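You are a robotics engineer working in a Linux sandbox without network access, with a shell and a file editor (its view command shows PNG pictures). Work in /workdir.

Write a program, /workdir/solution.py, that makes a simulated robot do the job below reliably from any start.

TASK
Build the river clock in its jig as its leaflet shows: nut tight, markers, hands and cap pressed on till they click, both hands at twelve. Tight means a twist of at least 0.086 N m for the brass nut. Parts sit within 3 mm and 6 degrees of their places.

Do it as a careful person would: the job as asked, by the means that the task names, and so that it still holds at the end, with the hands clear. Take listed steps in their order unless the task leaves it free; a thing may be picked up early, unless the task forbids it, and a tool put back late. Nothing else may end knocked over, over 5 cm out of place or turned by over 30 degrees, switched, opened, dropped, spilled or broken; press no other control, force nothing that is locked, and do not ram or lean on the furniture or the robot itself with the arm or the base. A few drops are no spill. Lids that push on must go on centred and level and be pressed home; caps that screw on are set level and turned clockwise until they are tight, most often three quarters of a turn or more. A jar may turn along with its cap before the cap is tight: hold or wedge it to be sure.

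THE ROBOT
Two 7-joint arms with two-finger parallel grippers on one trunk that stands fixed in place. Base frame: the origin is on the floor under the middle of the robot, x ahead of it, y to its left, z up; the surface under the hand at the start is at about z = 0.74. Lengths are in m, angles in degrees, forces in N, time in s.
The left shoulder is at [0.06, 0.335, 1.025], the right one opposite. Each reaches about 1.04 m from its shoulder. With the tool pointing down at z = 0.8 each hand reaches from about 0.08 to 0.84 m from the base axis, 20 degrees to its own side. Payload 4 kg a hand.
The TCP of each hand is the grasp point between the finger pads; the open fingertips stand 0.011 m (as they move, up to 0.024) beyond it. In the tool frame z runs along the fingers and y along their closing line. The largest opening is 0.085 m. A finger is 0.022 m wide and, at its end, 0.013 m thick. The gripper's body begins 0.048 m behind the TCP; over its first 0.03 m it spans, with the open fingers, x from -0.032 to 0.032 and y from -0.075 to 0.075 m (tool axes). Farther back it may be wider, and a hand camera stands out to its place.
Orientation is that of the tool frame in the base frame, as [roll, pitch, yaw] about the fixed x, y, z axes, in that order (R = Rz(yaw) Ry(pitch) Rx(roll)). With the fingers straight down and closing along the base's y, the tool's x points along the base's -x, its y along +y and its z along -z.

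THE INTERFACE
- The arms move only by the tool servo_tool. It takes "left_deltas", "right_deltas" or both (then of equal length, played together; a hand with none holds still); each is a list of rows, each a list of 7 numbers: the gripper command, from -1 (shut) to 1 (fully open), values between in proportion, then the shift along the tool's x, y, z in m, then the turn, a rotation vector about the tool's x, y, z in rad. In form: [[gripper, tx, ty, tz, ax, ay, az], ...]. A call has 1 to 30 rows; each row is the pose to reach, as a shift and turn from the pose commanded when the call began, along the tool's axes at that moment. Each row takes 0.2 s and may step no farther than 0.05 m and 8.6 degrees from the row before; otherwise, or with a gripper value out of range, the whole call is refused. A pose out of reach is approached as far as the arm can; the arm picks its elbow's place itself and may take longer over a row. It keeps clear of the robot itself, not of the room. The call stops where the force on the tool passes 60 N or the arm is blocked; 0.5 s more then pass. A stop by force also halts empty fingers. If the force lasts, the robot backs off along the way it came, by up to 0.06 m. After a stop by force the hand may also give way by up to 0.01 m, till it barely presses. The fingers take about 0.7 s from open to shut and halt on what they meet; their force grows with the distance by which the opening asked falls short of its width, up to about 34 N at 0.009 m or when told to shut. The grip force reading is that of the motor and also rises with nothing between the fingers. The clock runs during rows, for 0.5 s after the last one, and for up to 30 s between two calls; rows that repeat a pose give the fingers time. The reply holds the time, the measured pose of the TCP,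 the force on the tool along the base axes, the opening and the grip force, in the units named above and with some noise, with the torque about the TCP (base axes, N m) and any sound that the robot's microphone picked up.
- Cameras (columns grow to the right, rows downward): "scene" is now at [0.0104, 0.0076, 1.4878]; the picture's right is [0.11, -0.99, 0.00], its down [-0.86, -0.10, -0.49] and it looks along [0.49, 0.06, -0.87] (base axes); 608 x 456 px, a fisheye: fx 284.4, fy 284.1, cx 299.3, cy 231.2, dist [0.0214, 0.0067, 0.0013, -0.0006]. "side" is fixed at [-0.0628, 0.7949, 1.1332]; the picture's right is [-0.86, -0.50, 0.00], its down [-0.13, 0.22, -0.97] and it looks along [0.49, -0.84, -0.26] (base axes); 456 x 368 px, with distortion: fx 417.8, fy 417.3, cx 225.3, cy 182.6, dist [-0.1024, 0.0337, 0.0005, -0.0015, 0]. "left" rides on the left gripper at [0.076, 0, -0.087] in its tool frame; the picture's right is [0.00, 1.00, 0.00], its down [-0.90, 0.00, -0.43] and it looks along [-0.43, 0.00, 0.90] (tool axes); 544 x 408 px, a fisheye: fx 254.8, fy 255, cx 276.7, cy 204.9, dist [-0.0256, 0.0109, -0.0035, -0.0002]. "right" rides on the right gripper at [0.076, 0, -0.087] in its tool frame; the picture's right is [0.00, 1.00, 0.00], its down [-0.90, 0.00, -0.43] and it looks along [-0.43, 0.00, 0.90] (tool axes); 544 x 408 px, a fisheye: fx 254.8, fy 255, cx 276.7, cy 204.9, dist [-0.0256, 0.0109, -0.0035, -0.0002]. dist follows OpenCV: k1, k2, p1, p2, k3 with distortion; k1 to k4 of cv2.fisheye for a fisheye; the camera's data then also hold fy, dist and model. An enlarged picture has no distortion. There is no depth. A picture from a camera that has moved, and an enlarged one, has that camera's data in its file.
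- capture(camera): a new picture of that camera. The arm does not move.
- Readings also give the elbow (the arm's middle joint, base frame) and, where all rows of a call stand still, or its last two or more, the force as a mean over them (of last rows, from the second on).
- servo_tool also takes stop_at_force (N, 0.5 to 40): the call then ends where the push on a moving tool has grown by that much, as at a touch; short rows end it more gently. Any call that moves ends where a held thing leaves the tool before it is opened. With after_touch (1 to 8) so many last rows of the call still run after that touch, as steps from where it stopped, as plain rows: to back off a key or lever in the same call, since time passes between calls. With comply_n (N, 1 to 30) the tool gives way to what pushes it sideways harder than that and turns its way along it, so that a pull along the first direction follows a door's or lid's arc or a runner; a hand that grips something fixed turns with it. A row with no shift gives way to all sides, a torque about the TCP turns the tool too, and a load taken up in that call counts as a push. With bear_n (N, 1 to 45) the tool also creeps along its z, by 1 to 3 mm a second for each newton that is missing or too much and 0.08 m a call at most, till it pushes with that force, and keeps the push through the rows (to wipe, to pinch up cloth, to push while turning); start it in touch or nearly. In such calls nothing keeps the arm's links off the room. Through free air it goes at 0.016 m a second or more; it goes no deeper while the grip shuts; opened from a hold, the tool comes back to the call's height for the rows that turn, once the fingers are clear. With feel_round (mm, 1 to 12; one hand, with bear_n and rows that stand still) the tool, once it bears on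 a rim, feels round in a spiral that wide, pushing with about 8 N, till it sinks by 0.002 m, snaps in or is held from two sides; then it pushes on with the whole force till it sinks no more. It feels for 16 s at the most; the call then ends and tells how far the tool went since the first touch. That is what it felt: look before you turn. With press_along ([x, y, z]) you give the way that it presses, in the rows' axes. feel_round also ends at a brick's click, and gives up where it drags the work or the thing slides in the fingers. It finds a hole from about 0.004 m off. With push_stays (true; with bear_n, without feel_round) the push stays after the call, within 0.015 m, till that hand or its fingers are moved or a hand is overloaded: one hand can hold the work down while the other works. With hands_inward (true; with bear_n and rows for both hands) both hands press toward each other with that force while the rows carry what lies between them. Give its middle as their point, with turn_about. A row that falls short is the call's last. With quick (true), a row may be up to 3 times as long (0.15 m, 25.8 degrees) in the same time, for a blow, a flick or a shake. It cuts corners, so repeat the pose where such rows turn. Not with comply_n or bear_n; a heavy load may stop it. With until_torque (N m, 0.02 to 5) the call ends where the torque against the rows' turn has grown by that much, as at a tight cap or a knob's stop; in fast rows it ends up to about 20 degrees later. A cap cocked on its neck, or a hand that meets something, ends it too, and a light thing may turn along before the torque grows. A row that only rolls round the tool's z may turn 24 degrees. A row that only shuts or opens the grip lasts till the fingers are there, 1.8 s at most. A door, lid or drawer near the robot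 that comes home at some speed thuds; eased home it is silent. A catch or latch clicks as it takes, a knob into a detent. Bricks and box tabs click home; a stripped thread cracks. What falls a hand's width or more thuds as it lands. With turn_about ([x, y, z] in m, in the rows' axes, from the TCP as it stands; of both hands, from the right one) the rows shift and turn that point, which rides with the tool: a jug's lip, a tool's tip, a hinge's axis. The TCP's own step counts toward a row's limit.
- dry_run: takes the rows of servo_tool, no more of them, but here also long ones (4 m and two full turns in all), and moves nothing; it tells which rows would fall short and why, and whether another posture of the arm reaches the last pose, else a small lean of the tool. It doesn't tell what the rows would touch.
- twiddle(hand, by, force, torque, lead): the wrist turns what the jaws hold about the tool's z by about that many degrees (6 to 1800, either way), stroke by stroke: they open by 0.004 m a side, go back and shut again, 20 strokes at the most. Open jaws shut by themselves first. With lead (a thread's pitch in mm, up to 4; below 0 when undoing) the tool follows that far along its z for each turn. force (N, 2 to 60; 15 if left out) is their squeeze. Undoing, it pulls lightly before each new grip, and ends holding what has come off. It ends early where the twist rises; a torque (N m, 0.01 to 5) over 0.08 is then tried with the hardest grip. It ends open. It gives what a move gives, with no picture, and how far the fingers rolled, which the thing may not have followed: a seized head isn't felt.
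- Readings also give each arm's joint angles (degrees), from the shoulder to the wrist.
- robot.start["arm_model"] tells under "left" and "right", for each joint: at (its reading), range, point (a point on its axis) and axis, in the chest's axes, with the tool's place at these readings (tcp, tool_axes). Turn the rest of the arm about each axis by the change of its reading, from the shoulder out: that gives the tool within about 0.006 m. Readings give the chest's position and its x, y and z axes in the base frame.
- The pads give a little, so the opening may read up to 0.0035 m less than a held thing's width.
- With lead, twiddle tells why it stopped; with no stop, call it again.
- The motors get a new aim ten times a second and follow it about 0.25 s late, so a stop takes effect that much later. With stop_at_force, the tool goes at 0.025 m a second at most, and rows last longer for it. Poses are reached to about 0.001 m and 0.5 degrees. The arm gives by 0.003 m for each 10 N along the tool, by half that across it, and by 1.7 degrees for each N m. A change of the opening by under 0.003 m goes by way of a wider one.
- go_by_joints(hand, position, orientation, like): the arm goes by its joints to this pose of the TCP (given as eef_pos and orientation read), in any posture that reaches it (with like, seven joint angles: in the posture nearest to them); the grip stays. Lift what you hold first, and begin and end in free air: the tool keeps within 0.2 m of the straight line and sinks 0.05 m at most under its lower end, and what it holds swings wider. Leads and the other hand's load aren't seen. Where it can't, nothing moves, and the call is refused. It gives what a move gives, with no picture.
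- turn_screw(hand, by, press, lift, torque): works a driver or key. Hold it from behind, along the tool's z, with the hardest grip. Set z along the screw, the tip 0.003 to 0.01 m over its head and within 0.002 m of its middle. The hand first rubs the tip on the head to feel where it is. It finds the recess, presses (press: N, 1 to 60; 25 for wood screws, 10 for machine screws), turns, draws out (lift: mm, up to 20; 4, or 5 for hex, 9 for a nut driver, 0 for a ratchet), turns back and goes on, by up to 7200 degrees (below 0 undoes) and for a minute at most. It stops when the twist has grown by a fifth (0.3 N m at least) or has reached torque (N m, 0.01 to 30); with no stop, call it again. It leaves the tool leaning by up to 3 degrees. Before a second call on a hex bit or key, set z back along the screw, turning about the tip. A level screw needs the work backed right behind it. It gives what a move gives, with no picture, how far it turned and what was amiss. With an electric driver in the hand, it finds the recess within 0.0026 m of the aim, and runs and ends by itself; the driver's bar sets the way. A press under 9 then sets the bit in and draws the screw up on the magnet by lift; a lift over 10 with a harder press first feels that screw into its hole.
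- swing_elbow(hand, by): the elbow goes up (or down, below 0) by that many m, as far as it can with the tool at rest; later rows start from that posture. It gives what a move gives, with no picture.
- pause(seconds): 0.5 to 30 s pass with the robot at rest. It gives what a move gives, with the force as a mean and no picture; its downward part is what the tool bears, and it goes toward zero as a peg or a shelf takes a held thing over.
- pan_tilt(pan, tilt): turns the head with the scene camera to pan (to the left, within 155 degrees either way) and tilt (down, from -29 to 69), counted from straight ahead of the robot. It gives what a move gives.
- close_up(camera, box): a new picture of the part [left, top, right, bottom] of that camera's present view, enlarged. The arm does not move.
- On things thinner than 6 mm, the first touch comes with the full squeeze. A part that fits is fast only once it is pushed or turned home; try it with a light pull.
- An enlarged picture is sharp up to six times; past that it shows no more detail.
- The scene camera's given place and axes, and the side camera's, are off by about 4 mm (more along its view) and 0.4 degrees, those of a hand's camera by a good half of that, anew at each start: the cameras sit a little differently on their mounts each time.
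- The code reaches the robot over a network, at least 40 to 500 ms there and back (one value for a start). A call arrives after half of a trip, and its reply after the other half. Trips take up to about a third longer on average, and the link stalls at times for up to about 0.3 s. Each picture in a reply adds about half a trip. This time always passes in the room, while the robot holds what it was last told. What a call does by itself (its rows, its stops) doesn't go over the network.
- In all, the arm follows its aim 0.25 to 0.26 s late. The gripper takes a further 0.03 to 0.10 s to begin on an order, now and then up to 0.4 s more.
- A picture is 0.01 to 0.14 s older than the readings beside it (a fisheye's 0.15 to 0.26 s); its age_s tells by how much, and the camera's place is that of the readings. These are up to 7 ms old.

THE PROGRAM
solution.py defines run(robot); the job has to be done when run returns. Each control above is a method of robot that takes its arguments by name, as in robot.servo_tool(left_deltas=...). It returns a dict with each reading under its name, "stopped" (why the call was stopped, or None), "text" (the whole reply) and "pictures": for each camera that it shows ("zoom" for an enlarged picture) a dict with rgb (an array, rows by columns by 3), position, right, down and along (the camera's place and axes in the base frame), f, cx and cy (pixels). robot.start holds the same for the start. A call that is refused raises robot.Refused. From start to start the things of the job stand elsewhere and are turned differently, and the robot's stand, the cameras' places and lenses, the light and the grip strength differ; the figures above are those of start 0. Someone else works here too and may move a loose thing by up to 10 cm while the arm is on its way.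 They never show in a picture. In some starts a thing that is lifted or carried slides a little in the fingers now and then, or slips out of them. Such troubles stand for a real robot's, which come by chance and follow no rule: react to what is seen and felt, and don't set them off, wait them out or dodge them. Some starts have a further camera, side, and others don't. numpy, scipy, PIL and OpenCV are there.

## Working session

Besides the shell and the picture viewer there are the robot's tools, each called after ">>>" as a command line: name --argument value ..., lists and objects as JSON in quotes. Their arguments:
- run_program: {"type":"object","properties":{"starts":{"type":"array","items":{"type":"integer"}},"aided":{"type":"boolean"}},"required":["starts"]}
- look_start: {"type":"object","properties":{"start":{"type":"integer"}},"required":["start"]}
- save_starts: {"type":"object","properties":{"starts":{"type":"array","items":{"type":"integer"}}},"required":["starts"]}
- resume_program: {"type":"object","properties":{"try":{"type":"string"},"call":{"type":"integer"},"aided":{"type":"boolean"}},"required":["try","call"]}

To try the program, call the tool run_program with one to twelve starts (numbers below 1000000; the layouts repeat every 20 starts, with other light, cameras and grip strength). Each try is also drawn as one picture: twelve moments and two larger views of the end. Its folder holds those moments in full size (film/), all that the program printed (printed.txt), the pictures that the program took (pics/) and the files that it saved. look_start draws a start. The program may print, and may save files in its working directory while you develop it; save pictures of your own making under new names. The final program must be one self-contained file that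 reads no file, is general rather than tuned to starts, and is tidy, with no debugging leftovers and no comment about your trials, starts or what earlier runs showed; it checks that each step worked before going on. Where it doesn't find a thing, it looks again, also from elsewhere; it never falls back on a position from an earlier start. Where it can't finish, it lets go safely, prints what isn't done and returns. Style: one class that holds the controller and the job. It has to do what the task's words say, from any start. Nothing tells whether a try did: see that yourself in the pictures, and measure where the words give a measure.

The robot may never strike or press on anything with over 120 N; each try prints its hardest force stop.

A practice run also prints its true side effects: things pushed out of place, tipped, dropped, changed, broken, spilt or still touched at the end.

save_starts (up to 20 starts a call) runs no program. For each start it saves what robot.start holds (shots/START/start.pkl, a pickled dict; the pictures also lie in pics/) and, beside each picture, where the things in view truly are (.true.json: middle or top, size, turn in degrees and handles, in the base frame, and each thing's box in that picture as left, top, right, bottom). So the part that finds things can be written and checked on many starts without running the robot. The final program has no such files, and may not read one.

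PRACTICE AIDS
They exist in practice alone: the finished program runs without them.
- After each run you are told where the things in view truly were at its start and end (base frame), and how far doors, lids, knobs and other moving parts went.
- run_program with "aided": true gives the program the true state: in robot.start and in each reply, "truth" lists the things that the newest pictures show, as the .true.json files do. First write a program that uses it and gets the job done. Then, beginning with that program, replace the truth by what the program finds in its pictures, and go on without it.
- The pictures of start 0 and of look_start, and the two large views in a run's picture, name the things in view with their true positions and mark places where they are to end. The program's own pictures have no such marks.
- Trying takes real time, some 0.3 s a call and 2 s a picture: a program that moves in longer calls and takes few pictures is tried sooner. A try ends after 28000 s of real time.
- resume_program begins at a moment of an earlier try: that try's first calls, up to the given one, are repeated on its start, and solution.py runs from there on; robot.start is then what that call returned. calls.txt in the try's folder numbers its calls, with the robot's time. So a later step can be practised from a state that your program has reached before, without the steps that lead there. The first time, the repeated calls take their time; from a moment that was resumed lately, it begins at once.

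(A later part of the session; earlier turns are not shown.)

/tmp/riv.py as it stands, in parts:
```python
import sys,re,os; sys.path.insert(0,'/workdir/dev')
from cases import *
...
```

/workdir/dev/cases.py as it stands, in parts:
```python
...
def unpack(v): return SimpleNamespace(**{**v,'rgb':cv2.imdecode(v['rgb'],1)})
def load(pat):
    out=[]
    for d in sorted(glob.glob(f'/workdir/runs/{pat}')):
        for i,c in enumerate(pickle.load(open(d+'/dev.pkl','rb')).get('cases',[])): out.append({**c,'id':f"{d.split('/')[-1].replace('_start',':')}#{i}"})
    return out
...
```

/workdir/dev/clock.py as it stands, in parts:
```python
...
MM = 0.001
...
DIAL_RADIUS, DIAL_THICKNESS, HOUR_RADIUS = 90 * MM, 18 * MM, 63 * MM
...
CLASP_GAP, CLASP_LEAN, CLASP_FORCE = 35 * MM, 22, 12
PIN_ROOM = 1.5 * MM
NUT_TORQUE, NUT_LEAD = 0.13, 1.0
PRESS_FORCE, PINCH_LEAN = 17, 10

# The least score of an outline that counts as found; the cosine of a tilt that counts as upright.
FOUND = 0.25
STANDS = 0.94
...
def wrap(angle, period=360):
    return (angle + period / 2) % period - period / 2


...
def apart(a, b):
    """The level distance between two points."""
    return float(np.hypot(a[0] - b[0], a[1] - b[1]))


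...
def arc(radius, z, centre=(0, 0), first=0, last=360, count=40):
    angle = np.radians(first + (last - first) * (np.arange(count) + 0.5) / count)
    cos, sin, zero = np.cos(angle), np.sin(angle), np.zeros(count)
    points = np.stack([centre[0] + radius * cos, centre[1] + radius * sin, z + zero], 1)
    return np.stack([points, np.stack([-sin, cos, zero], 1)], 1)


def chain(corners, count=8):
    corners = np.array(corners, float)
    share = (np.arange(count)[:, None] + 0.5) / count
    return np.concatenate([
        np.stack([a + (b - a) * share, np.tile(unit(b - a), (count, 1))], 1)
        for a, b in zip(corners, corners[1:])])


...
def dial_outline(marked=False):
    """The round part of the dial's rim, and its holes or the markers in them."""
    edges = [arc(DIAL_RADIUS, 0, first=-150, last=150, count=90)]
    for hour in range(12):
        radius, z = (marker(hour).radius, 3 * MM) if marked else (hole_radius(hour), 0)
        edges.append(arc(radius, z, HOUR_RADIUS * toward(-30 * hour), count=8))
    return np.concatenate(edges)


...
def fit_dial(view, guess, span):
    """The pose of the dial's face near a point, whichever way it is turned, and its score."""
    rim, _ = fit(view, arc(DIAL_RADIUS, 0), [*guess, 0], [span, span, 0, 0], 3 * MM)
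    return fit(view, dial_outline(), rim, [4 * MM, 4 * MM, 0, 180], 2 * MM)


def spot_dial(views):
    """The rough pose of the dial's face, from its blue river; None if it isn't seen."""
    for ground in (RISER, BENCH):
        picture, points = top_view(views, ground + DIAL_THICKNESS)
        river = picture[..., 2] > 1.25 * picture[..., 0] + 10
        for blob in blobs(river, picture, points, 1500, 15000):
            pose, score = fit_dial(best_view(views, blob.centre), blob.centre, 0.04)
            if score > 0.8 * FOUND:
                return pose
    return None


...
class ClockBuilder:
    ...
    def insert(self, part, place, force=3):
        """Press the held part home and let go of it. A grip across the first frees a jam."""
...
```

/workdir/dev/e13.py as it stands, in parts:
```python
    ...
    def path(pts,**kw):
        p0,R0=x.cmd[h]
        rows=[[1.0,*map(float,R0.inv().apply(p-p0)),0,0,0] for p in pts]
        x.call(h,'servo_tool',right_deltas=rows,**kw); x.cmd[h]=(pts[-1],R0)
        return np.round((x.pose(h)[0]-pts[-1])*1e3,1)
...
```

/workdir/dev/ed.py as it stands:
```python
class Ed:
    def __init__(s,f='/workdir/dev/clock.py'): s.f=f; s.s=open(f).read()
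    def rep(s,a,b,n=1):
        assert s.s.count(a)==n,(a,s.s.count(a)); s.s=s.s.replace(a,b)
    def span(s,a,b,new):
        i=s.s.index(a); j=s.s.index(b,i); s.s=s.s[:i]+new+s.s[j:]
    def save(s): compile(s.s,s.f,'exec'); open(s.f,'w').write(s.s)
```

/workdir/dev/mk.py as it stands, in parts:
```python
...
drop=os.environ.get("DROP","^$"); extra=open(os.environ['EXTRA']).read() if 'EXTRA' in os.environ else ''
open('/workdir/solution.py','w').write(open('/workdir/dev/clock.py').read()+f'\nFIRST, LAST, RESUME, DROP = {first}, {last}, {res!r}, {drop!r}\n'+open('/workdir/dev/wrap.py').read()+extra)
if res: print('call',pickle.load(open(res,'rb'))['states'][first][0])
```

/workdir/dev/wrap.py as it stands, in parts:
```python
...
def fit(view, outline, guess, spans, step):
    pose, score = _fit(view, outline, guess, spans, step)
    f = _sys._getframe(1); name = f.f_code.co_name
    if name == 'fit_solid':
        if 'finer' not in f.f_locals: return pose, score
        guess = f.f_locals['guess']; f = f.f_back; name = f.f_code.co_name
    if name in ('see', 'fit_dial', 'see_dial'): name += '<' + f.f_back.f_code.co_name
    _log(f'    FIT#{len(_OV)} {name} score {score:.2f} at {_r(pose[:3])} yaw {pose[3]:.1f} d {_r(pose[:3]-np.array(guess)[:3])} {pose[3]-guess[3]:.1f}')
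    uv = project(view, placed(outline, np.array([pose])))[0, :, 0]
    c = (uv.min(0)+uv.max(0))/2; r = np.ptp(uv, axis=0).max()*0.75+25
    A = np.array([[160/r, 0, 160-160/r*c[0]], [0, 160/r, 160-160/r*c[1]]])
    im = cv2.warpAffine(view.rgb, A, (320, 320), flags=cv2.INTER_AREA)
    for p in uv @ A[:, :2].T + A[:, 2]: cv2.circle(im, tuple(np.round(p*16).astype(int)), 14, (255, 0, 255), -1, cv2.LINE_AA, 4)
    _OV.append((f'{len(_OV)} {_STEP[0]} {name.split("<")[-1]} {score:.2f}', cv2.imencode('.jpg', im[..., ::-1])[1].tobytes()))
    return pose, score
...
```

```bash
cd /workdir; cat > /tmp/e.py <<'E'
import sys; sys.path.insert(0,'/workdir/dev')
from ed import Ed
e=Ed()
e.rep('''PIN_ROOM = 1.5 * MM
''','''PIN_ROOM = 1.5 * MM
# How far toward twelve the banks of the dial's river lie, every 12 mm from three to nine o'clock.
BANKS = MM * np.array([
    [18, 21.5, 26, 30.5, 33.8, 34.5, 32, 26.8, 19.8, 12.5, 7, 4, 4, 7.3, 11.3],
    [-14.5, -12.8, -11.3, -9.8, -9, -9.8, -12.3, -16.5, -21, -25.5, -28, -28.8, -27.8, -26, -23.8]])
''')
e.rep('''    """The round part of the dial's rim, and its holes or the markers in them."""
    edges = [arc(DIAL_RADIUS, 0, first=-150, last=150, count=90)]
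''','''    """The round part of the dial's rim, its river, and its holes or the markers in them."""
    edges = [arc(DIAL_RADIUS, 0, first=-150, last=150, count=90)]
    edges += [chain([(x, 12 * MM * y, 0) for y, x in enumerate(bank, -7)], 2) for bank in BANKS]
''')
e.span('''    rim, _ = fit(view, arc(DIAL_RADIUS, 0), [*guess, 0]''','''def spot_dial''','''    return max((fit(view, dial_outline(), [*guess, yaw], [span, span, 0, 45], 4 * MM)
                for yaw in range(0, 360, 90)), key=lambda pair: pair[1])


''')
e.save()
w=Ed('/workdir/dev/wrap.py')
w.rep("    if name in ('see', 'fit_dial', 'see_dial')","    if name == '<genexpr>' or name == '<listcomp>': f = f.f_back; name = f.f_code.co_name\n    if name in ('see', 'fit_dial', 'see_dial')")
w.save()
E
python3 /tmp/e.py; cat > /tmp/riv3.py <<'E'
import sys; sys.path.insert(0,'/tmp')
from riv import *
from multiprocessing import Pool
cv2.setNumThreads(1)
data=pickle.load(open('/tmp/dials.pkl','rb'))
def one(d):
    name,v,pose,s=d; v=unpack(v); t=time.time()
    fits=[fit(v,dial_outline(),[*(pose[:3]+[.006,-.005,0]),yaw],[.015,.015,0,45],4*MM) for yaw in range(0,360,90)]; t=time.time()-t
    fits.sort(key=lambda p:-p[1]); p,sc=fits[0]
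    return f"{name[1:3]}:{name[9:]} {s}>{sc:.2f}/{fits[1][1]:.2f} d{apart(p,pose)*1000:.1f} {wrap(p[3]-pose[3]):.1f} {t:.1f}s"
if __name__=='__main__': print('; '.join(Pool(2).map(one,data)))
E
python3 /tmp/riv3.py; cat dev/tv.py | head -40
```

```text
53:102 0.39>0.41/0.30 d0.0 0.0 2.5s; 53:105 0.39>0.42/0.30 d0.0 -0.0 2.1s; 53:107 0.37>0.41/0.30 d0.2 180.0 3.6s; 53:110 0.42>0.44/0.31 d0.0 -0.0 2.2s; 53:113 0.38>0.41/0.28 d0.0 -0.0 2.3s; 53:116 0.39>0.41/0.28 d0.2 0.0 2.6s; 52:53 0.39>0.42/0.29 d0.0 -0.0 2.1s; 52:54 0.37>0.40/0.29 d0.0 0.0 2.4s; 52:55 0.38>0.41/0.28 d0.0 0.0 3.2s; 52:56 0.38>0.41/0.29 d0.0 0.0 2.5s; 50:42 0.33>0.38/0.26 d0.0 0.0 3.0s; 50:43 0.41>0.43/0.32 d0.2 -0.0 2.4s; 50:45 0.4>0.43/0.31 d0.0 -0.0 2.2s; 50:46 0.4>0.42/0.31 d0.0 0.0 2.2s; 50:48 0.39>0.41/0.29 d0.0 0.0 2.4s; 50:49 0.38>0.40/0.29 d0.0 0.0 3.4s; 50:51 0.41>0.42/0.29 d0.0 0.0 3.2s; 50:52 0.4>0.42/0.29 d0.0 -0.1 2.3s; 49:1000 0.39>0.42/0.30 d0.2 0.0 2.3s; 49:1005 0.36>0.40/0.27 d0.0 -0.0 2.7s; 49:1007 0.38>0.41/0.30 d0.0 -0.0 2.3s; 49:1009 0.38>0.42/0.29 d0.0 -0.0 2.4s; 49:31 0.39>0.42/0.28 d0.0 -0.1 2.4s; 49:32 0.4>0.42/0.29 d0.2 0.0 3.5s; 49:33 0.4>0.42/0.29 d0.2 -0.0 3.2s; 49:34 0.39>0.41/0.30 d0.0 0.0 2.7s; 49:35 0.41>0.44/0.30 d0.0 -0.0 2.4s; 49:36 0.37>0.40/0.27 d0.0 0.0 2.2s; 49:37 0.39>0.42/0.30 d0.0 -0.0 2.7s; 49:38 0.36>0.39/0.27 d0.0 0.0 3.2s; 47:1000 0.36>0.40/0.29 d0.0 0.0 3.4s; 47:1001 0.37>0.40/0.28 d0.0 -0.0 2.3s; 47:1002 0.39>0.41/0.30 d0.0 0.0 3.5s; 47:1003 0.41>0.42/0.32 d0.0 0.0 3.0s; 47:1004 0.4>0.42/0.30 d0.2 -0.1 2.5s; 47:1006 0.38>0.41/0.29 d0.0 0.2 2.9s; 47:1008 0.33>0.37/0.25 d0.2 -0.1 2.8s; 47:1009 0.38>0.41/0.29 d0.0 -0.0 3.2s
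import sys,pickle; sys.path.insert(0,'/workdir/dev')
from cases import *
cv2.setNumThreads(1)
rows={r[0]:r for r in pickle.load(open('/tmp/feat.pkl','rb'))}
cs=[]
for c in load('04[0267]_*'):
    r=rows.get(c['id']); t=None; tilt=None
    if c['truth'] and np.linalg.norm(c['truth'][0]['centre']-c['guess'])<0.03: t=np.array(c['truth'][0]['centre']); tilt=c['truth'][0]['tilt']
    elif '1009' in c['id']:
        t=np.array([.4845,-.028,.7455] if int(c['id'].split('#')[1])<59 else [.489,-.020,.7455]); tilt=76
        if np.linalg.norm(t-c['guess'])>0.03: t=None
    elif r and r[3][:,1].mean()>0.55 and r[2]>0.15: t=r[4]; tilt=r[7]
    if t is None and not (r and r[2]>0.2): continue
    if c['part']=='RUBBER' and r and r[2]>0.58: continue
    cs.append((c,t,tilt))
for par in eval(sys.argv[1]):
    good=[];bad=[];false=[]
    for c,t,tilt in cs:
        part=getattr(clock,c['part'])
        f=fit_tumbled([unpack(v) for v in c['views']],part,c['colours'].astype(float),c['guess'],[(getattr(clock,n),q) for n,q in c['known']])
        if t is None: false.append((round(float(f.score),2),c['id']))
        elif np.linalg.norm(f.middle-t)<0.0055 and abs(abs(f.tilt)-abs(tilt))<25: good.append(f.score)
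        else: bad.append(f"{c['id'][1:]} {c['part'][:3]} s{f.score:.2f} d{np.linalg.norm(f.middle-t)*1000:.0f} t{f.tilt:.0f}/{tilt:.0f}")
    print(par,'good',len(good),np.round(sorted(good)[:5],2),'\n bad',bad,'\n false',sorted(false)[-6:],flush=True)
```

```bash
cd /workdir; for r in 81 88; do sed -n '/== step 1/,$p' runs/053_start$r/trace.txt | grep -v -E "park|rise<|spot_dial|spot_movement|fit_toppled score 0\.[0-3]|lean<|104[89]\.|105[01]\." | cut -c1-150 | head -75 | sed -n '8,$p' | head -$([ $r = 81 ] && echo 16 || echo 70); echo; done
```

```text
!!  topple RuntimeError('the left arm: out of reach')
== step 2 movement after call 41
42 t75.4 settle<travel l [378.5 267.4 795.8] 180.2,0.2,7.6 F[0.4 -0.6 0.1] op55.8
43 t78.2 shift<probe l [379.3 266.9 768.7] 180.2,0.2,7.6 F[0.0 -0.7 0.5] op55.8
44 t79.2 grip<put_back l [379.2 266.9 768.8] 180.2,0.2,7.6 F[0.4 0.4 0.7] op74.8
51 t97.5 settle<travel l [379.4 266.0 840.7] 180.1,0.0,7.8 F[0.3 -0.1 1.5] op74.8
    FIT#17 fetch_movement score 0.62 at [380.9 267.7 740.0] yaw 7.7 d [1.5 2.8 0.0] -0.4
53 t101.9 settle<fetch_movement l [381.4 269.6 767.7] 180.1,0.0,7.8 F[-0.7 -0.6 -1.1] op74.8
54 t103.7 grip<take l [381.5 269.6 768.0] 180.0,-0.1,7.8 F[-0.7 0.3 3.3] op56.1
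55 t105.3 shift<fetch_movement l [381.0 267.8 790.5] 180.1,-0.1,7.8 F[0.4 -0.5 -1.2] op56.1
58 t111.8 settle<bring l [466.9 67.7 857.4] 179.9,0.2,-0.1 F[0.4 -0.4 -0.5] op56.1
59 t113.6 settle<set_movement l [466.8 69.1 834.0] 180.0,0.2,-0.1 F[0.0 -0.5 -0.6] op56.1
60 t114.8 lower<set_movement l [465.1 69.3 827.4] 180.0,0.2,-0.1 F[0.0 0.7 -0.9] op56.1
61 t118.4 bear<lower l [467.0 69.7 818.3] 180.0,0.1,-0.2 F[-1.0 1.6 5.9] op56.1
63 t120.3 grip<set_movement l [464.7 69.2 818.3] 180.0,0.0,-0.2 F[0.1 0.0 0.4] op68.1
== step 3 movement check after call 66

27 t43.6 settle<travel l [358.3 272.7 800.2] 180.2,-60.0,-120.3 F[0.1 0.4 0.2] op55.7
28 t45.0 _topple_test<timed l [358.8 274.8 799.8] 181.5,-83.8,-121.0 F[-0.6 0.8 0.6] op55.7
29 t46.0 grip<_topple_test l [359.0 274.7 799.6] 178.4,-83.5,-118.3 F[-1.1 0.3 2.8] op80.1
30 t47.4 _topple_test<timed l [359.6 274.5 849.2] 180.2,-60.0,-120.3 F[-0.5 0.3 0.4] op80.1
TOPPLED
53 t84.7 settle<travel l [366.5 360.4 901.3] 179.9,-0.1,-90.0 F[-0.6 -0.1 -0.2] op75.0
    FIT#30 fit_toppled score 0.50 at [367.1 285.7 768.0] yaw 68.0 d [1.1 -0.2 0.0] 8.0
    FIT#31 fit_toppled score 0.50 at [367.1 285.7 768.0] yaw 67.8 d [1.1 -0.2 0.0] -22.2
57 t107.4 settle<travel l [365.3 285.6 887.2] 180.0,-0.1,68.2 F[0.6 -0.6 -0.7] op75.0
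58 t109.2 settle<travel l [367.6 286.4 838.0] 180.0,0.0,68.1 F[-0.7 -0.5 -0.1] op75.0
59 t112.0 settle<tilt_movement_back l [367.0 284.2 788.6] 180.0,0.0,68.1 F[-0.4 0.0 -0.6] op75.0
60 t113.9 grip<take l [366.7 284.5 788.2] 180.0,0.0,68.1 F[-0.1 0.0 -0.4] op55.7
63 t122.2 travel<tilt_movement_back l [358.4 273.2 915.4] 180.1,0.1,-89.9 F[0.4 -0.1 0.5] op55.7
69 t130.3 settle<travel l [358.2 275.4 810.2] 179.9,-62.9,-89.9 F[0.2 0.1 -0.7] op55.7
70 t134.4 shift<probe l [358.4 272.9 774.5] 180.2,-63.0,-90.0 F[0.1 -0.3 0.0] op55.7 stopped in row 17 (left hand): touch
71 t135.4 grip<tilt_movement_back l [358.5 273.0 774.5] 180.2,-63.0,-90.1 F[-0.3 -0.2 -0.3] op74.7
TILT BACK True
95 t175.1 settle<travel l [346.1 335.1 901.2] 180.1,0.0,-90.0 F[-0.5 0.2 0.8] op74.7
TILT BACK False
115 t225.3 settle<travel l [345.6 334.5 901.6] 180.1,0.1,-89.9 F[-0.3 0.2 0.2] op74.7
TILT BACK False
129 t260.9 settle<travel l [401.0 155.2 1047.2] 180.1,-0.1,-89.8 F[0.7 0.7 -0.2] op74.7
135 t273.0 settle<travel l [347.5 334.9 900.9] 180.1,-0.1,-89.8 F[0.7 -0.1 -0.6] op74.7
TILT BACK False
147 t305.0 settle<travel l [569.5 157.4 1047.8] 180.2,0.0,-89.7 F[-0.3 0.4 0.6] op74.7
== step 2 movement after call 150
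157 t329.7 settle<travel l [570.3 374.9 1047.4] 180.2,0.0,-89.7 F[0.4 -0.2 0.5] op74.7
167 t346.5 settle<travel l [345.5 334.5 900.6] 180.1,0.0,-89.8 F[-1.0 0.2 0.2] op74.7
!!  movement RuntimeError("it isn't to be seen")
187 t392.8 settle<travel l [347.9 334.0 900.7] 180.1,0.0,-89.8 F[-0.9 -0.3 -0.3] op74.7
!!  movement RuntimeError("it isn't to be seen")
== step 3 clearing the right hand after call 188
== step 4 clearing the left hand after call 188
```

```bash
cd /workdir; wc -l dev/clock.py; sed -n 1,520p dev/clock.py
```

```text
1919 dev/clock.py
"""Build the river clock in its jig, step by step as its leaflet shows.

The left hand sets the movement and the dial, the right hand all the small parts. Things are
first spotted in a top view of the bench, then measured by fitting their outlines to close-ups
of a hand camera, and at last set home by touch. A part that slips out of the fingers is found
by what has changed in the pictures, stood up again and then set like any other.

Lengths are in m and angles in degrees. The pose of a thing is [x, y, z, yaw]; the yaw of the
jig and of the dial points to twelve o'clock. The yaw of a tool is that of its x axis.
"""

import itertools
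from contextlib import suppress
from functools import partial
from types import SimpleNamespace

import cv2
import numpy as np
from scipy import ndimage, signal
from scipy.optimize import linear_sum_assignment
from scipy.spatial.transform import Rotation

MM = 0.001
UP = np.array([0.0, 0.0, 1.0])
TRIES = 12

# The robot.
FULL_OPENING = 0.085
CAMERA_PLACE = np.array([0.076, 0.0, -0.087])
CAMERA_TURN = Rotation.from_euler("zy", [90, -25.5], degrees=True)
INWARD = {"left": -90, "right": 90}
PARKING = {"left": (0.4, 0.52, 1.04), "right": (0.45, -0.27, 1.04)}
ELBOW_UP = [10, 15, 0, 95, 0, 70, 90]
SHOULDER, UPPER_ARM, FOREARM, WRIST = np.array([0.06, -0.335, 1.025]), 0.421, 0.314, 0.31
ELBOW_BOUND = -0.33
LEAN_YAW, LEAST_LEAN, MOST_LEAN, EDGE_ROLL = 124, -20, 66, 38

# Heights of the bench and of what stands on it.
BENCH = 0.74
BOARD = BENCH + 8 * MM
HOLDER = BENCH + 14 * MM
TRAY = BENCH + 16 * MM
POCKET = BENCH + 49 * MM
RISER = BENCH + 50 * MM
POSTS = BENCH + 68 * MM
FACE = BENCH + 86 * MM
THREAD_TOP = BENCH + 95 * MM
SHAFT_TIP = BENCH + 113 * MM
CRUISE = BENCH + 175 * MM

# Sizes of the large parts.
CASE_WIDTH, CASE_HEIGHT, BUSH_WIDTH = 56 * MM, 16 * MM, 8 * MM
DIAL_RADIUS, DIAL_THICKNESS, HOUR_RADIUS = 90 * MM, 18 * MM, 63 * MM
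BLADE_THICKNESS, JIG_BERTH = 3 * MM, 0.135
CLASP_GAP, CLASP_LEAN, CLASP_FORCE = 35 * MM, 22, 12
PIN_ROOM = 1.5 * MM
# How far toward twelve the banks of the dial's river lie, every 12 mm from three to nine o'clock.
BANKS = MM * np.array([
    [18, 21.5, 26, 30.5, 33.8, 34.5, 32, 26.8, 19.8, 12.5, 7, 4, 4, 7.3, 11.3],
    [-14.5, -12.8, -11.3, -9.8, -9, -9.8, -12.3, -16.5, -21, -25.5, -28, -28.8, -27.8, -26, -23.8]])
NUT_TORQUE, NUT_LEAD = 0.13, 1.0
PRESS_FORCE, PINCH_LEAN = 17, 10

# The least score of an outline that counts as found; the cosine of a tilt that counts as upright.
FOUND = 0.25
STANDS = 0.94


def small_part(looks, tilts, blade=(), **millimetres):
    """Describe a small part. Its origin lies under its head or hub, on its axis.

    looks: its length, width (mm), brightness and redness in a top view of its tray
    tilts: those at which it may come to rest after a fall
    blade: half width, shoulder and tip of a clock hand (mm)
    radius, wall, bore: the shape of its head or hub; top: its height with chamfer or dome
    socket: radius of the hole in its underside
    stem, shank: length and radius of a marker's stem
    seat: height of its origin over the bench once it is home
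    bite: height of the gripping fingertips over its origin
    entry: how near to its seat it must be to have found its hole or shaft
    """
    sizes = {"bore": 0, "socket": millimetres.get("bore", 0), "stem": 0, "shank": 0,
             "top": millimetres["wall"], **millimetres}
    part = SimpleNamespace(looks=np.array(looks), tilts=tilts, blade=np.array(blade) * MM,
                           **{name: size * MM for name, size in sizes.items()})
    part.seat += BENCH
    part.thin = part.wall < 4 * MM
    part.middle = np.array([part.blade[2] - part.radius if blade else 0, 0,
                            part.top - part.stem]) / 2
    return part


RING, PEG, BLADE, DOME = range(0, 91, 18), range(0, 181, 18), range(-30, 31, 15), (0, 90, 162)
RUBBER = small_part((27, 26, -0.5, 0.13), RING, radius=14, wall=3, bore=4.25,
                    seat=65, bite=-6, entry=12)
STEEL = small_part((23.5, 23, 0.6, 0.2), RING, radius=11.5, wall=2, bore=4.25,
                   seat=86, bite=-5, entry=7)
NUT = small_part((21, 19, 0.3, 1.3), RING, radius=9.4, wall=6, bore=4.25,
                 seat=88, bite=-2.5, entry=9)
BRASS = small_part((17.5, 16.5, 0.45, 1.15), PEG, radius=8, wall=5.5, top=7, stem=10, shank=4.6,
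                   seat=86, bite=0.8, entry=6.8)
MAPLE = small_part((14.5, 13, 0.75, 0.53), PEG, radius=6, wall=5.5, top=7, stem=10, shank=3.3,
                   seat=86, bite=0.8, entry=6.8)
HOUR = small_part((45, 16, 0.9, 0.2), BLADE, (5.3, 29, 37.8), radius=6.7, wall=6.5, bore=2.8,
                  seat=95.3, bite=1, entry=4)
MINUTE = small_part((58, 16, 0.9, 0.2), BLADE, (3.9, 43, 51.5), radius=6.7, wall=6.5, bore=2.0,
                    seat=102.2, bite=1, entry=4)
CAP = small_part((14.5, 13, 0.45, 1.1), DOME, radius=6.3, wall=6.3, top=8, socket=1.3,
                 seat=108.3, bite=0.8, entry=3)


def without(parts, part):
    """A list of parts with one less of a kind."""
    index = [kind is part for kind in parts].index(True)
    return parts[:index] + parts[index + 1:]


# --- Geometry ------------------------------------------------------------------------------------

def tool(yaw, lean=0, roll=0):
    """The orientation of a tool whose fingers point down, and by a lean toward its camera."""
    return Rotation.from_euler("xyz", [180 + roll, -lean, yaw], degrees=True)


def yaw_of(turn):
    return turn.as_euler("xyz", degrees=True)[2]


def lean_of(turn):
    return -turn.as_euler("xyz", degrees=True)[1]


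def yawed(angle):
    return Rotation.from_euler("z", angle, degrees=True)


def tumbled(yaw, tilt, roll):
    """The orientation of a part whose top is tilted toward its yaw."""
    return Rotation.from_euler("ZYX", [yaw, tilt, roll], degrees=True)


def toward(angle):
    return yawed(angle).apply([1.0, 0.0, 0.0])


def bearing(vector):
    return float(np.degrees(np.arctan2(vector[1], vector[0])))


def wrap(angle, period=360):
    return (angle + period / 2) % period - period / 2


def unit(vector):
    return vector / np.linalg.norm(vector)


def at(point, z):
    """The point at another height."""
    return np.array([point[0], point[1], z])


def apart(a, b):
    """The level distance between two points."""
    return float(np.hypot(a[0] - b[0], a[1] - b[1]))


def outside(point, low, high):
    """The level distance of a point from the rectangle between two corners."""
    return apart(point, np.clip(point[:2], low, high))


def through(eye, point, z):
    """Where the line of sight from an eye through a point reaches a height."""
    return eye + (point - eye) * (z - eye[2]) / (point[..., 2:] - eye[2])


def fingertip(opening):
    """How far the fingertips stand beyond the TCP at an opening."""
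    return np.sqrt(0.057 ** 2 - (opening / 2 - 0.0055) ** 2) - 0.0324


def line(hand, corners, step):
    """Evenly spaced tool poses along some others; the wrist turns the way that it has room for."""
    middle, poses = np.array([180, 0, INWARD[hand] / 2]), []
    for (start, first), (end, last) in zip(corners, corners[1:]):
        a, b = (middle + wrap(turn.as_euler("xyz", degrees=True) - middle) for turn in (first, last))
        count = int(max(np.linalg.norm(end - start) / step, np.linalg.norm(b - a) / 7)) + 1
        poses += [(start + (end - start) * share,
                   Rotation.from_euler("xyz", a + (b - a) * share, degrees=True))
                  for share in np.arange(1, count + 1) / count]
    return poses


def strain(place, turn):
    """How hard a pose is for the right arm: too far, too near, or with an awkward wrist."""
    fingers = turn.apply(UP)
    span = place - WRIST * fingers - SHOULDER
    length, way = np.linalg.norm(span), unit(span)
    along = min((length ** 2 + UPPER_ARM ** 2 - FOREARM ** 2) / (2 * length), UPPER_ARM)
    elbow = along * way + np.sqrt(UPPER_ARM ** 2 - along ** 2) * unit(UP - way[2] * way)
    bend = np.degrees(np.arccos(unit(span - elbow) @ fingers))
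    lean = np.degrees(np.arccos(min(1, -fingers[2])))
    return (max(0, length - 0.71, 0.28 - length) / MM + max(0, bend - 108, min(lean, 42 - bend))
            + max(0, ELBOW_BOUND - 0.01 - SHOULDER[1] - elbow[1]) / MM)


def block(centre, top, radius=0, half=(0, 0), yaw=0, bottom=0):
    """An obstacle: an upright box, widened all round by a radius."""
    return SimpleNamespace(centre=np.array(centre[:2]), top=top, bottom=bottom, radius=radius,
                           half=np.array(half), axes=yawed(yaw).as_matrix()[:2, :2])


# The bench ends on the right.
KEEP_OUT = block((0.5, -0.7), BENCH + 0.8, half=(0.6, 0.23))


def part_block(part, pose):
    return block(pose[:3] + part.middle[0] * toward(pose[3]), pose[2] + part.top, part.radius,
                 (part.middle[0], 0), pose[3])


def beside(obstacle, points):
    """The level distance of points from an obstacle, below 0 inside it."""
    out = np.abs((points[..., :2] - obstacle.centre) @ obstacle.axes) - obstacle.half
    return np.linalg.norm(out.clip(0), axis=-1) + out.max(-1).clip(None, 0) - obstacle.radius


def overlap(obstacles, points, margin=0):
    """How deep points lie in the obstacles, with a margin at their sides."""
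    z = points[..., 2]
    return np.max([np.min([margin - beside(one, points), one.top - z, z - one.bottom], 0)
                   for one in obstacles], 0).clip(0)


def gripper_hull(gap):
    """Points of the gripper and its camera in tool axes, from the middle between the fingertips."""
    inner = gap / 2 / MM
    sections = [(0, 11, inner, inner + 10), (7, 11, inner, inner + 13), (16, 11, inner, inner + 13),
                (30, 12, inner, inner + 20), (50, 20, 0, inner + 38), (72, 34, 0, 70),
                (100, 40, 0, 70), (140, 48, 0, 60), (200, 50, 0, 50), (270, 55, 0, 55)]
    points = [(x, side * y, -back) for back, deep, near, far in sections for side in (-1, 1)
              for x in np.linspace(-deep, deep, 6 if near else 3) for y in np.linspace(near, far, 4)]
    points += itertools.product((70, 100), (-30, 0, 30), (-90, -130, -180))
    return np.array(points) * MM


# --- Outlines: rows of a point and the direction of the edge there, in a thing's own frame -------

def arc(radius, z, centre=(0, 0), first=0, last=360, count=40):
    angle = np.radians(first + (last - first) * (np.arange(count) + 0.5) / count)
    cos, sin, zero = np.cos(angle), np.sin(angle), np.zeros(count)
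    points = np.stack([centre[0] + radius * cos, centre[1] + radius * sin, z + zero], 1)
    return np.stack([points, np.stack([-sin, cos, zero], 1)], 1)


def chain(corners, count=8):
    corners = np.array(corners, float)
    share = (np.arange(count)[:, None] + 0.5) / count
    return np.concatenate([
        np.stack([a + (b - a) * share, np.tile(unit(b - a), (count, 1))], 1)
        for a, b in zip(corners, corners[1:])])


def frame(near, far, side, z):
    return chain([(near, -side, z), (far, -side, z), (far, side, z), (near, side, z),
                  (near, -side, z)], 12)


def jig_outline():
    posts = [arc(7 * MM, 67 * MM, (49.5 * MM * x, 49.5 * MM * y), count=10)
             for x in (-1, 1) for y in (-1, 1)]
    rims = [frame(-half, half, half, 54 * MM) for half in (28.7 * MM, 37.8 * MM)]
    return np.concatenate([frame(-99.5 * MM, 80.5 * MM, 85 * MM, 16 * MM), *rims, *posts])


def case_outline(eye):
    """The movement's black case against its ground, as seen from eye."""
    half, chamfer, sides = CASE_WIDTH / 2, 1.5 * MM, []
    for angle in (0, 90, 180, 270):
        z = chamfer if eye @ toward(angle) > half else CASE_HEIGHT - chamfer
        sides.append(chain(yawed(angle).apply([(half, -0.9 * half, z), (half, 0.9 * half, z)]), 16))
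    return np.concatenate(sides)


def toppled_outline(tilt, eye):
    """The case and the bush of a movement that has fallen toward its yaw, as seen from eye."""
    turn, half, high = tumbled(0, tilt, 0), CASE_WIDTH / 2 - 0.5 * MM, CASE_HEIGHT / 2 - 0.5 * MM
    corners = turn.apply(list(itertools.product((-half, half), (-half, half), (-high, high))))
    hull = cv2.convexHull(through(eye, corners, 0)[:, :2].astype("f4"), returnPoints=False)[:, 0]
    bush = [chain(turn.apply([(0, y, high + 0.01), (0, y, THREAD_TOP - POCKET - high)]), 12)
            for y in (-BUSH_WIDTH / 2, BUSH_WIDTH / 2)]
    return np.concatenate([chain(corners[[*hull, hull[0]]]), *bush])


def hole_radius(hour):
    return 3.65 * MM if hour % 3 else 5 * MM


def marker(hour):
    return MAPLE if hour % 3 else BRASS


def dial_outline(marked=False):
    """The round part of the dial's rim, its river, and its holes or the markers in them."""
    edges = [arc(DIAL_RADIUS, 0, first=-150, last=150, count=90)]
    edges += [chain([(x, 12 * MM * y, 0) for y, x in enumerate(bank, -7)], 2) for bank in BANKS]
    for hour in range(12):
        radius, z = (marker(hour).radius, 3 * MM) if marked else (hole_radius(hour), 0)
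        edges.append(arc(radius, z, HOUR_RADIUS * toward(-30 * hour), count=8))
    return np.concatenate(edges)


def blade_outline(part, z):
    half, shoulder, tip = part.blade
    corners = [(part.radius, half), (shoulder, half), (tip, 0), (shoulder, -half),
               (part.radius, -half)]
    return chain([(*corner, z) for corner in corners])


def part_outline(part, eye):
    """An upright small part as seen from eye."""
    if part.blade.size:
        edges = [arc(part.radius, part.wall, count=24), blade_outline(part, BLADE_THICKNESS)]
    else:
        near = bearing(eye)
        edges = [arc(part.radius, part.wall, first=near + 90, last=near + 270, count=24),
                 arc(part.radius, 0, first=near - 90, last=near + 90, count=16)]
    if part.bore:
        edges.append(arc(part.bore, part.wall, count=16))
    return np.concatenate(edges)


def solids(part):
    """Points that span each convex piece of a small part, about its middle."""
    profiles = [[(part.radius, 0), (part.radius, part.wall),
                 (part.radius + part.wall - part.top, part.top)]]
    if part.stem:
        profiles.append([(part.shank, 0), (part.shank, MM - part.stem),
                         (part.shank - MM, -part.stem)])
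    pieces = [np.concatenate([arc(*ring, count=24) for ring in rings]) for rings in profiles]
    if part.blade.size:
        pieces.append(np.concatenate([blade_outline(part, z) for z in (0, BLADE_THICKNESS)]))
    return [piece[:, 0] - part.middle for piece in pieces]


def finger_outline(opening):
    """The pads' ends in the tool frame."""
    inner, z, half = opening / 2 - 0.4 * MM, fingertip(opening) - 2.5 * MM, 11 * MM
    outer = inner + 7.5 * MM
    return np.concatenate([
        chain([(half, side * outer, z - 5 * MM), (half, side * outer, z), (half, side * inner, z),
               (-half, side * inner, z), (-half, side * inner, z - 18 * MM)])
        for side in (-1, 1)])


# --- Pictures ------------------------------------------------------------------------------------

def project(view, points):
    """The pixels of points in a close-up."""
    ray = (points - view.origin) @ view.axes
    return (view.centre + view.f * ray[..., :2] / np.maximum(ray[..., 2:], MM)).astype("f4")


def placed(outline, poses):
    """Both ends of every small piece of an outline, for every pose."""
    x, y, z = np.moveaxis(np.stack([outline[:, 0], outline[:, 0] + outline[:, 1] * MM], 1), -1, 0)
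    yaw = np.radians(poses[:, 3, None, None])
    cos, sin = np.cos(yaw), np.sin(yaw)
    turned = np.stack([cos * x - sin * y, sin * x + cos * y, z + 0 * yaw], -1)
    return turned + poses[:, None, None, :3]


def edge_tensor(view, blur):
    """The squares of a picture's gradients, at a blur in pixels."""
    blur = max(1.2, blur)
    soft = cv2.GaussianBlur(np.log(view.rgb.astype("f4") + 12), (0, 0), blur)
    du, dv = (cv2.Sobel(soft, -1, *order, scale=blur / 8) for order in ((1, 0), (0, 1)))
    return np.dstack([(du * du).mean(2), (du * dv).mean(2), (dv * dv).mean(2)])


def edge_scores(view, tensor, outline, poses):
    """How well the picture's edges run along the outline, for every pose."""
    ends = project(view, placed(outline, poses))
    way = ends[:, :, 1] - ends[:, :, 0]
    u, v = np.moveaxis(way / (np.linalg.norm(way, axis=-1, keepdims=True) + 1e-9), -1, 0)
    sample = cv2.remap(tensor, np.ascontiguousarray(ends[:, :, 0]), None, cv2.INTER_LINEAR)
    uu, uv, vv = np.moveaxis(sample, -1, 0)
    along = uu * u * u + 2 * uv * u * v + vv * v * v
    across, along = np.sqrt(np.abs(uu + vv - along)), np.sqrt(np.abs(along))
    return (across / (across + 0.06) - along / (along + 0.06)).mean(1)


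def fit(view, outline, guess, spans, step):
    """The pose within spans of a guess at which an outline fits a view best, and its score."""
    best, spans = np.array(guess, float), np.array(spans, float)
    pixels = view.f / ((best[:3] + outline[:, 0].mean(0) - view.origin) @ view.axes[:, 2])
    scale = np.array([1, 1, 1, np.degrees(1 / np.hypot(*outline[:, 0, :2].T).max())])
    while True:
        tensor = edge_tensor(view, 0.7 * step * pixels)
        counts = np.ceil(spans / (step * scale) - 1e-6).astype(int)
        grid = np.array(list(itertools.product(*(range(-n, n + 1) for n in counts))))
        poses = best + grid * step * scale
        batches = np.array_split(poses, len(poses) * len(outline) // 100000 + 1)
        scores = np.concatenate([edge_scores(view, tensor, outline, batch) for batch in batches])
        best = poses[scores.argmax()]
        if step * pixels < 0.5 or step < 0.1 * MM:
            return best, float(scores.max())
        spans, step = (spans > 0) * scale * step, step / 2


def fit_solid(view, outline_from, guess, spans, step):
    """Like fit, for an outline that depends on where in the thing's frame it is seen from."""
    def outline(pose):
        return outline_from(yawed(-pose[3]).apply(view.origin - pose[:3]))

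    rough, _ = fit(view, outline(np.array(guess)), guess, spans, step)
    finer = np.where(np.array(spans) > 0, [step, step, step, 3], 0)
    return fit(view, outline(rough), rough, finer, step / 2)


def colour_bins(rgb):
    """The brightness and hues of pixels, as indices into a palette."""
    red, green, blue = np.moveaxis(np.log(rgb + 12.0), -1, 0)
    bins = [(green - 2.4) * 8, (red - green + 1) * 24, (blue - green + 2.4) * 14]
    return tuple(one.astype(int).clip(0, 47) for one in bins)


def palette(rgb):
    """How common each colour is among some pixels."""
    counts = np.zeros((48, 48, 48))
    np.add.at(counts, colour_bins(rgb), 1)
    return ndimage.gaussian_filter(counts / counts.sum(), (2, 0.8, 1))


def facing(view, point, down, half, step):
    """What a view shows within half of a point, square to the line of sight, a step a pixel."""
    sight, count = unit(point - view.origin), int(half / step)
    axes = np.array([np.cross(down, sight), down, sight]).T
    rows, columns = np.mgrid[-count:count + 1, -count:count + 1] * step
    points = point + np.dstack([columns, rows]) @ axes[:, :2].T
    pixels = view.f * step / np.linalg.norm(point - view.origin)
    soft = cv2.GaussianBlur(view.rgb, (0, 0), max(0.3, 0.4 * pixels))
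    rgb = cv2.remap(soft, project(view, points), None, cv2.INTER_LINEAR,
                    borderMode=cv2.BORDER_REPLICATE)
    return SimpleNamespace(rgb=rgb, points=points, axes=axes)


def silhouette(pieces, axes, half, step):
    """The share of each pixel that convex pieces cover when they are seen along some axes."""
    count = int(half / step)
    mask = np.zeros((2 * count + 1, 2 * count + 1), "u1")
    for piece in pieces:
        corners = cv2.convexHull((16 * (count + piece @ axes[:, :2] / step)).astype("i4"))
        cv2.fillConvexPoly(mask, corners, 255, cv2.LINE_AA, 4)
    return mask.astype("f4") / 255


def part_mask(part, pieces, axes, half, step):
    """The silhouette of a small part's pieces without the mouth of its bore."""
    mask = silhouette(pieces, axes, half, step)
    radius, z = (part.bore, part.wall) if axes[2, 2] < 0 else (part.socket, 0)
    if radius and abs(axes[2, 2]) > 0.3:
        mask *= 1 - silhouette([arc(radius, z)[:, 0] - part.middle], axes, half, step)
    return mask


def part_palette(view, part, pose):
    """The colours of an upright part's head or hub in a view."""
    middle = pose[:3] + yawed(pose[3]).apply(part.middle)
    sizes = (0.035, 0.3 * MM)
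    patch = facing(view, middle, unit(np.cross(middle - view.origin, [1, 0, 0])), *sizes)
    mask = part_mask(part, solids(part)[:1], yawed(-pose[3]).as_matrix() @ patch.axes, *sizes)
    return palette(patch.rgb[cv2.erode(mask, np.ones((5, 5))) > 0.9])


def edge_ways(picture):
    """The direction of a picture's edges, as a unit vector at twice its angle, and their strength."""
    soft = cv2.GaussianBlur(picture, (0, 0), 1)
    du, dv = (np.atleast_3d(cv2.Sobel(soft, -1, *order, scale=1 / 8)) for order in ((1, 0), (0, 1)))
    doubled = np.dstack([(du * du - dv * dv).mean(2), (2 * du * dv).mean(2)])
    square = np.linalg.norm(doubled, axis=2, keepdims=True)
    return doubled / (square + 1e-12), np.sqrt(square)


def socket_depth(view, face):
    """How much darker than all round it the darkest spot near the middle of a face is."""
    patch = facing(view, face, unit(np.cross(face - view.origin, [1, 0, 0])), 6 * MM, 0.2 * MM)
    grey = cv2.GaussianBlur(np.log(patch.rgb + 12.0).mean(2), (0, 0), 1.5).ravel()
    points = patch.points.reshape(-1, 3)
    darkest = np.where(np.linalg.norm(points - face, axis=1) < 2.5 * MM, grey, np.inf).argmin()
    ring = np.abs(np.linalg.norm(points - points[darkest], axis=1) - 2.5 * MM) < 0.5 * MM
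    return np.percentile(grey[ring], 10) - grey[darkest]


def covered(view, points, known):
    """Which points are in line of sight with known parts, given as pairs with their poses."""
    hidden = np.zeros(points.shape[:-1], bool)
    for part, pose in known:
        behind = through(view.origin, points, pose[2] + part.top / 2)
        hidden |= beside(part_block(part, pose), behind) < 3 * MM
    return hidden


def fit_tumbled(views, part, colours, guess, known, tilts):
    """How a small part of some colours lies near a guess of its middle, from two views.

    Its silhouette is matched with the edges and the colours of both views at once. They are turned
    so that the part has to be in the same row in both.
    """
    def features(view, common):
        patch = facing(view, guess, down, size + span, step)
        own, other = (shares[colour_bins(patch.rgb)] for shares in (colours + 1e-6, common))
        ways, strength = edge_ways(np.log(patch.rgb.astype("f4") + 12))
        likeness = (own - other) / (own + other) * colours.any()
        patch.layers = np.dstack([ways * strength / (strength + 0.01), likeness]).astype("f4")
        patch.layers[covered(view, patch.points, known)] = 0
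        return patch

    def match(yaw, tilt, roll):
```

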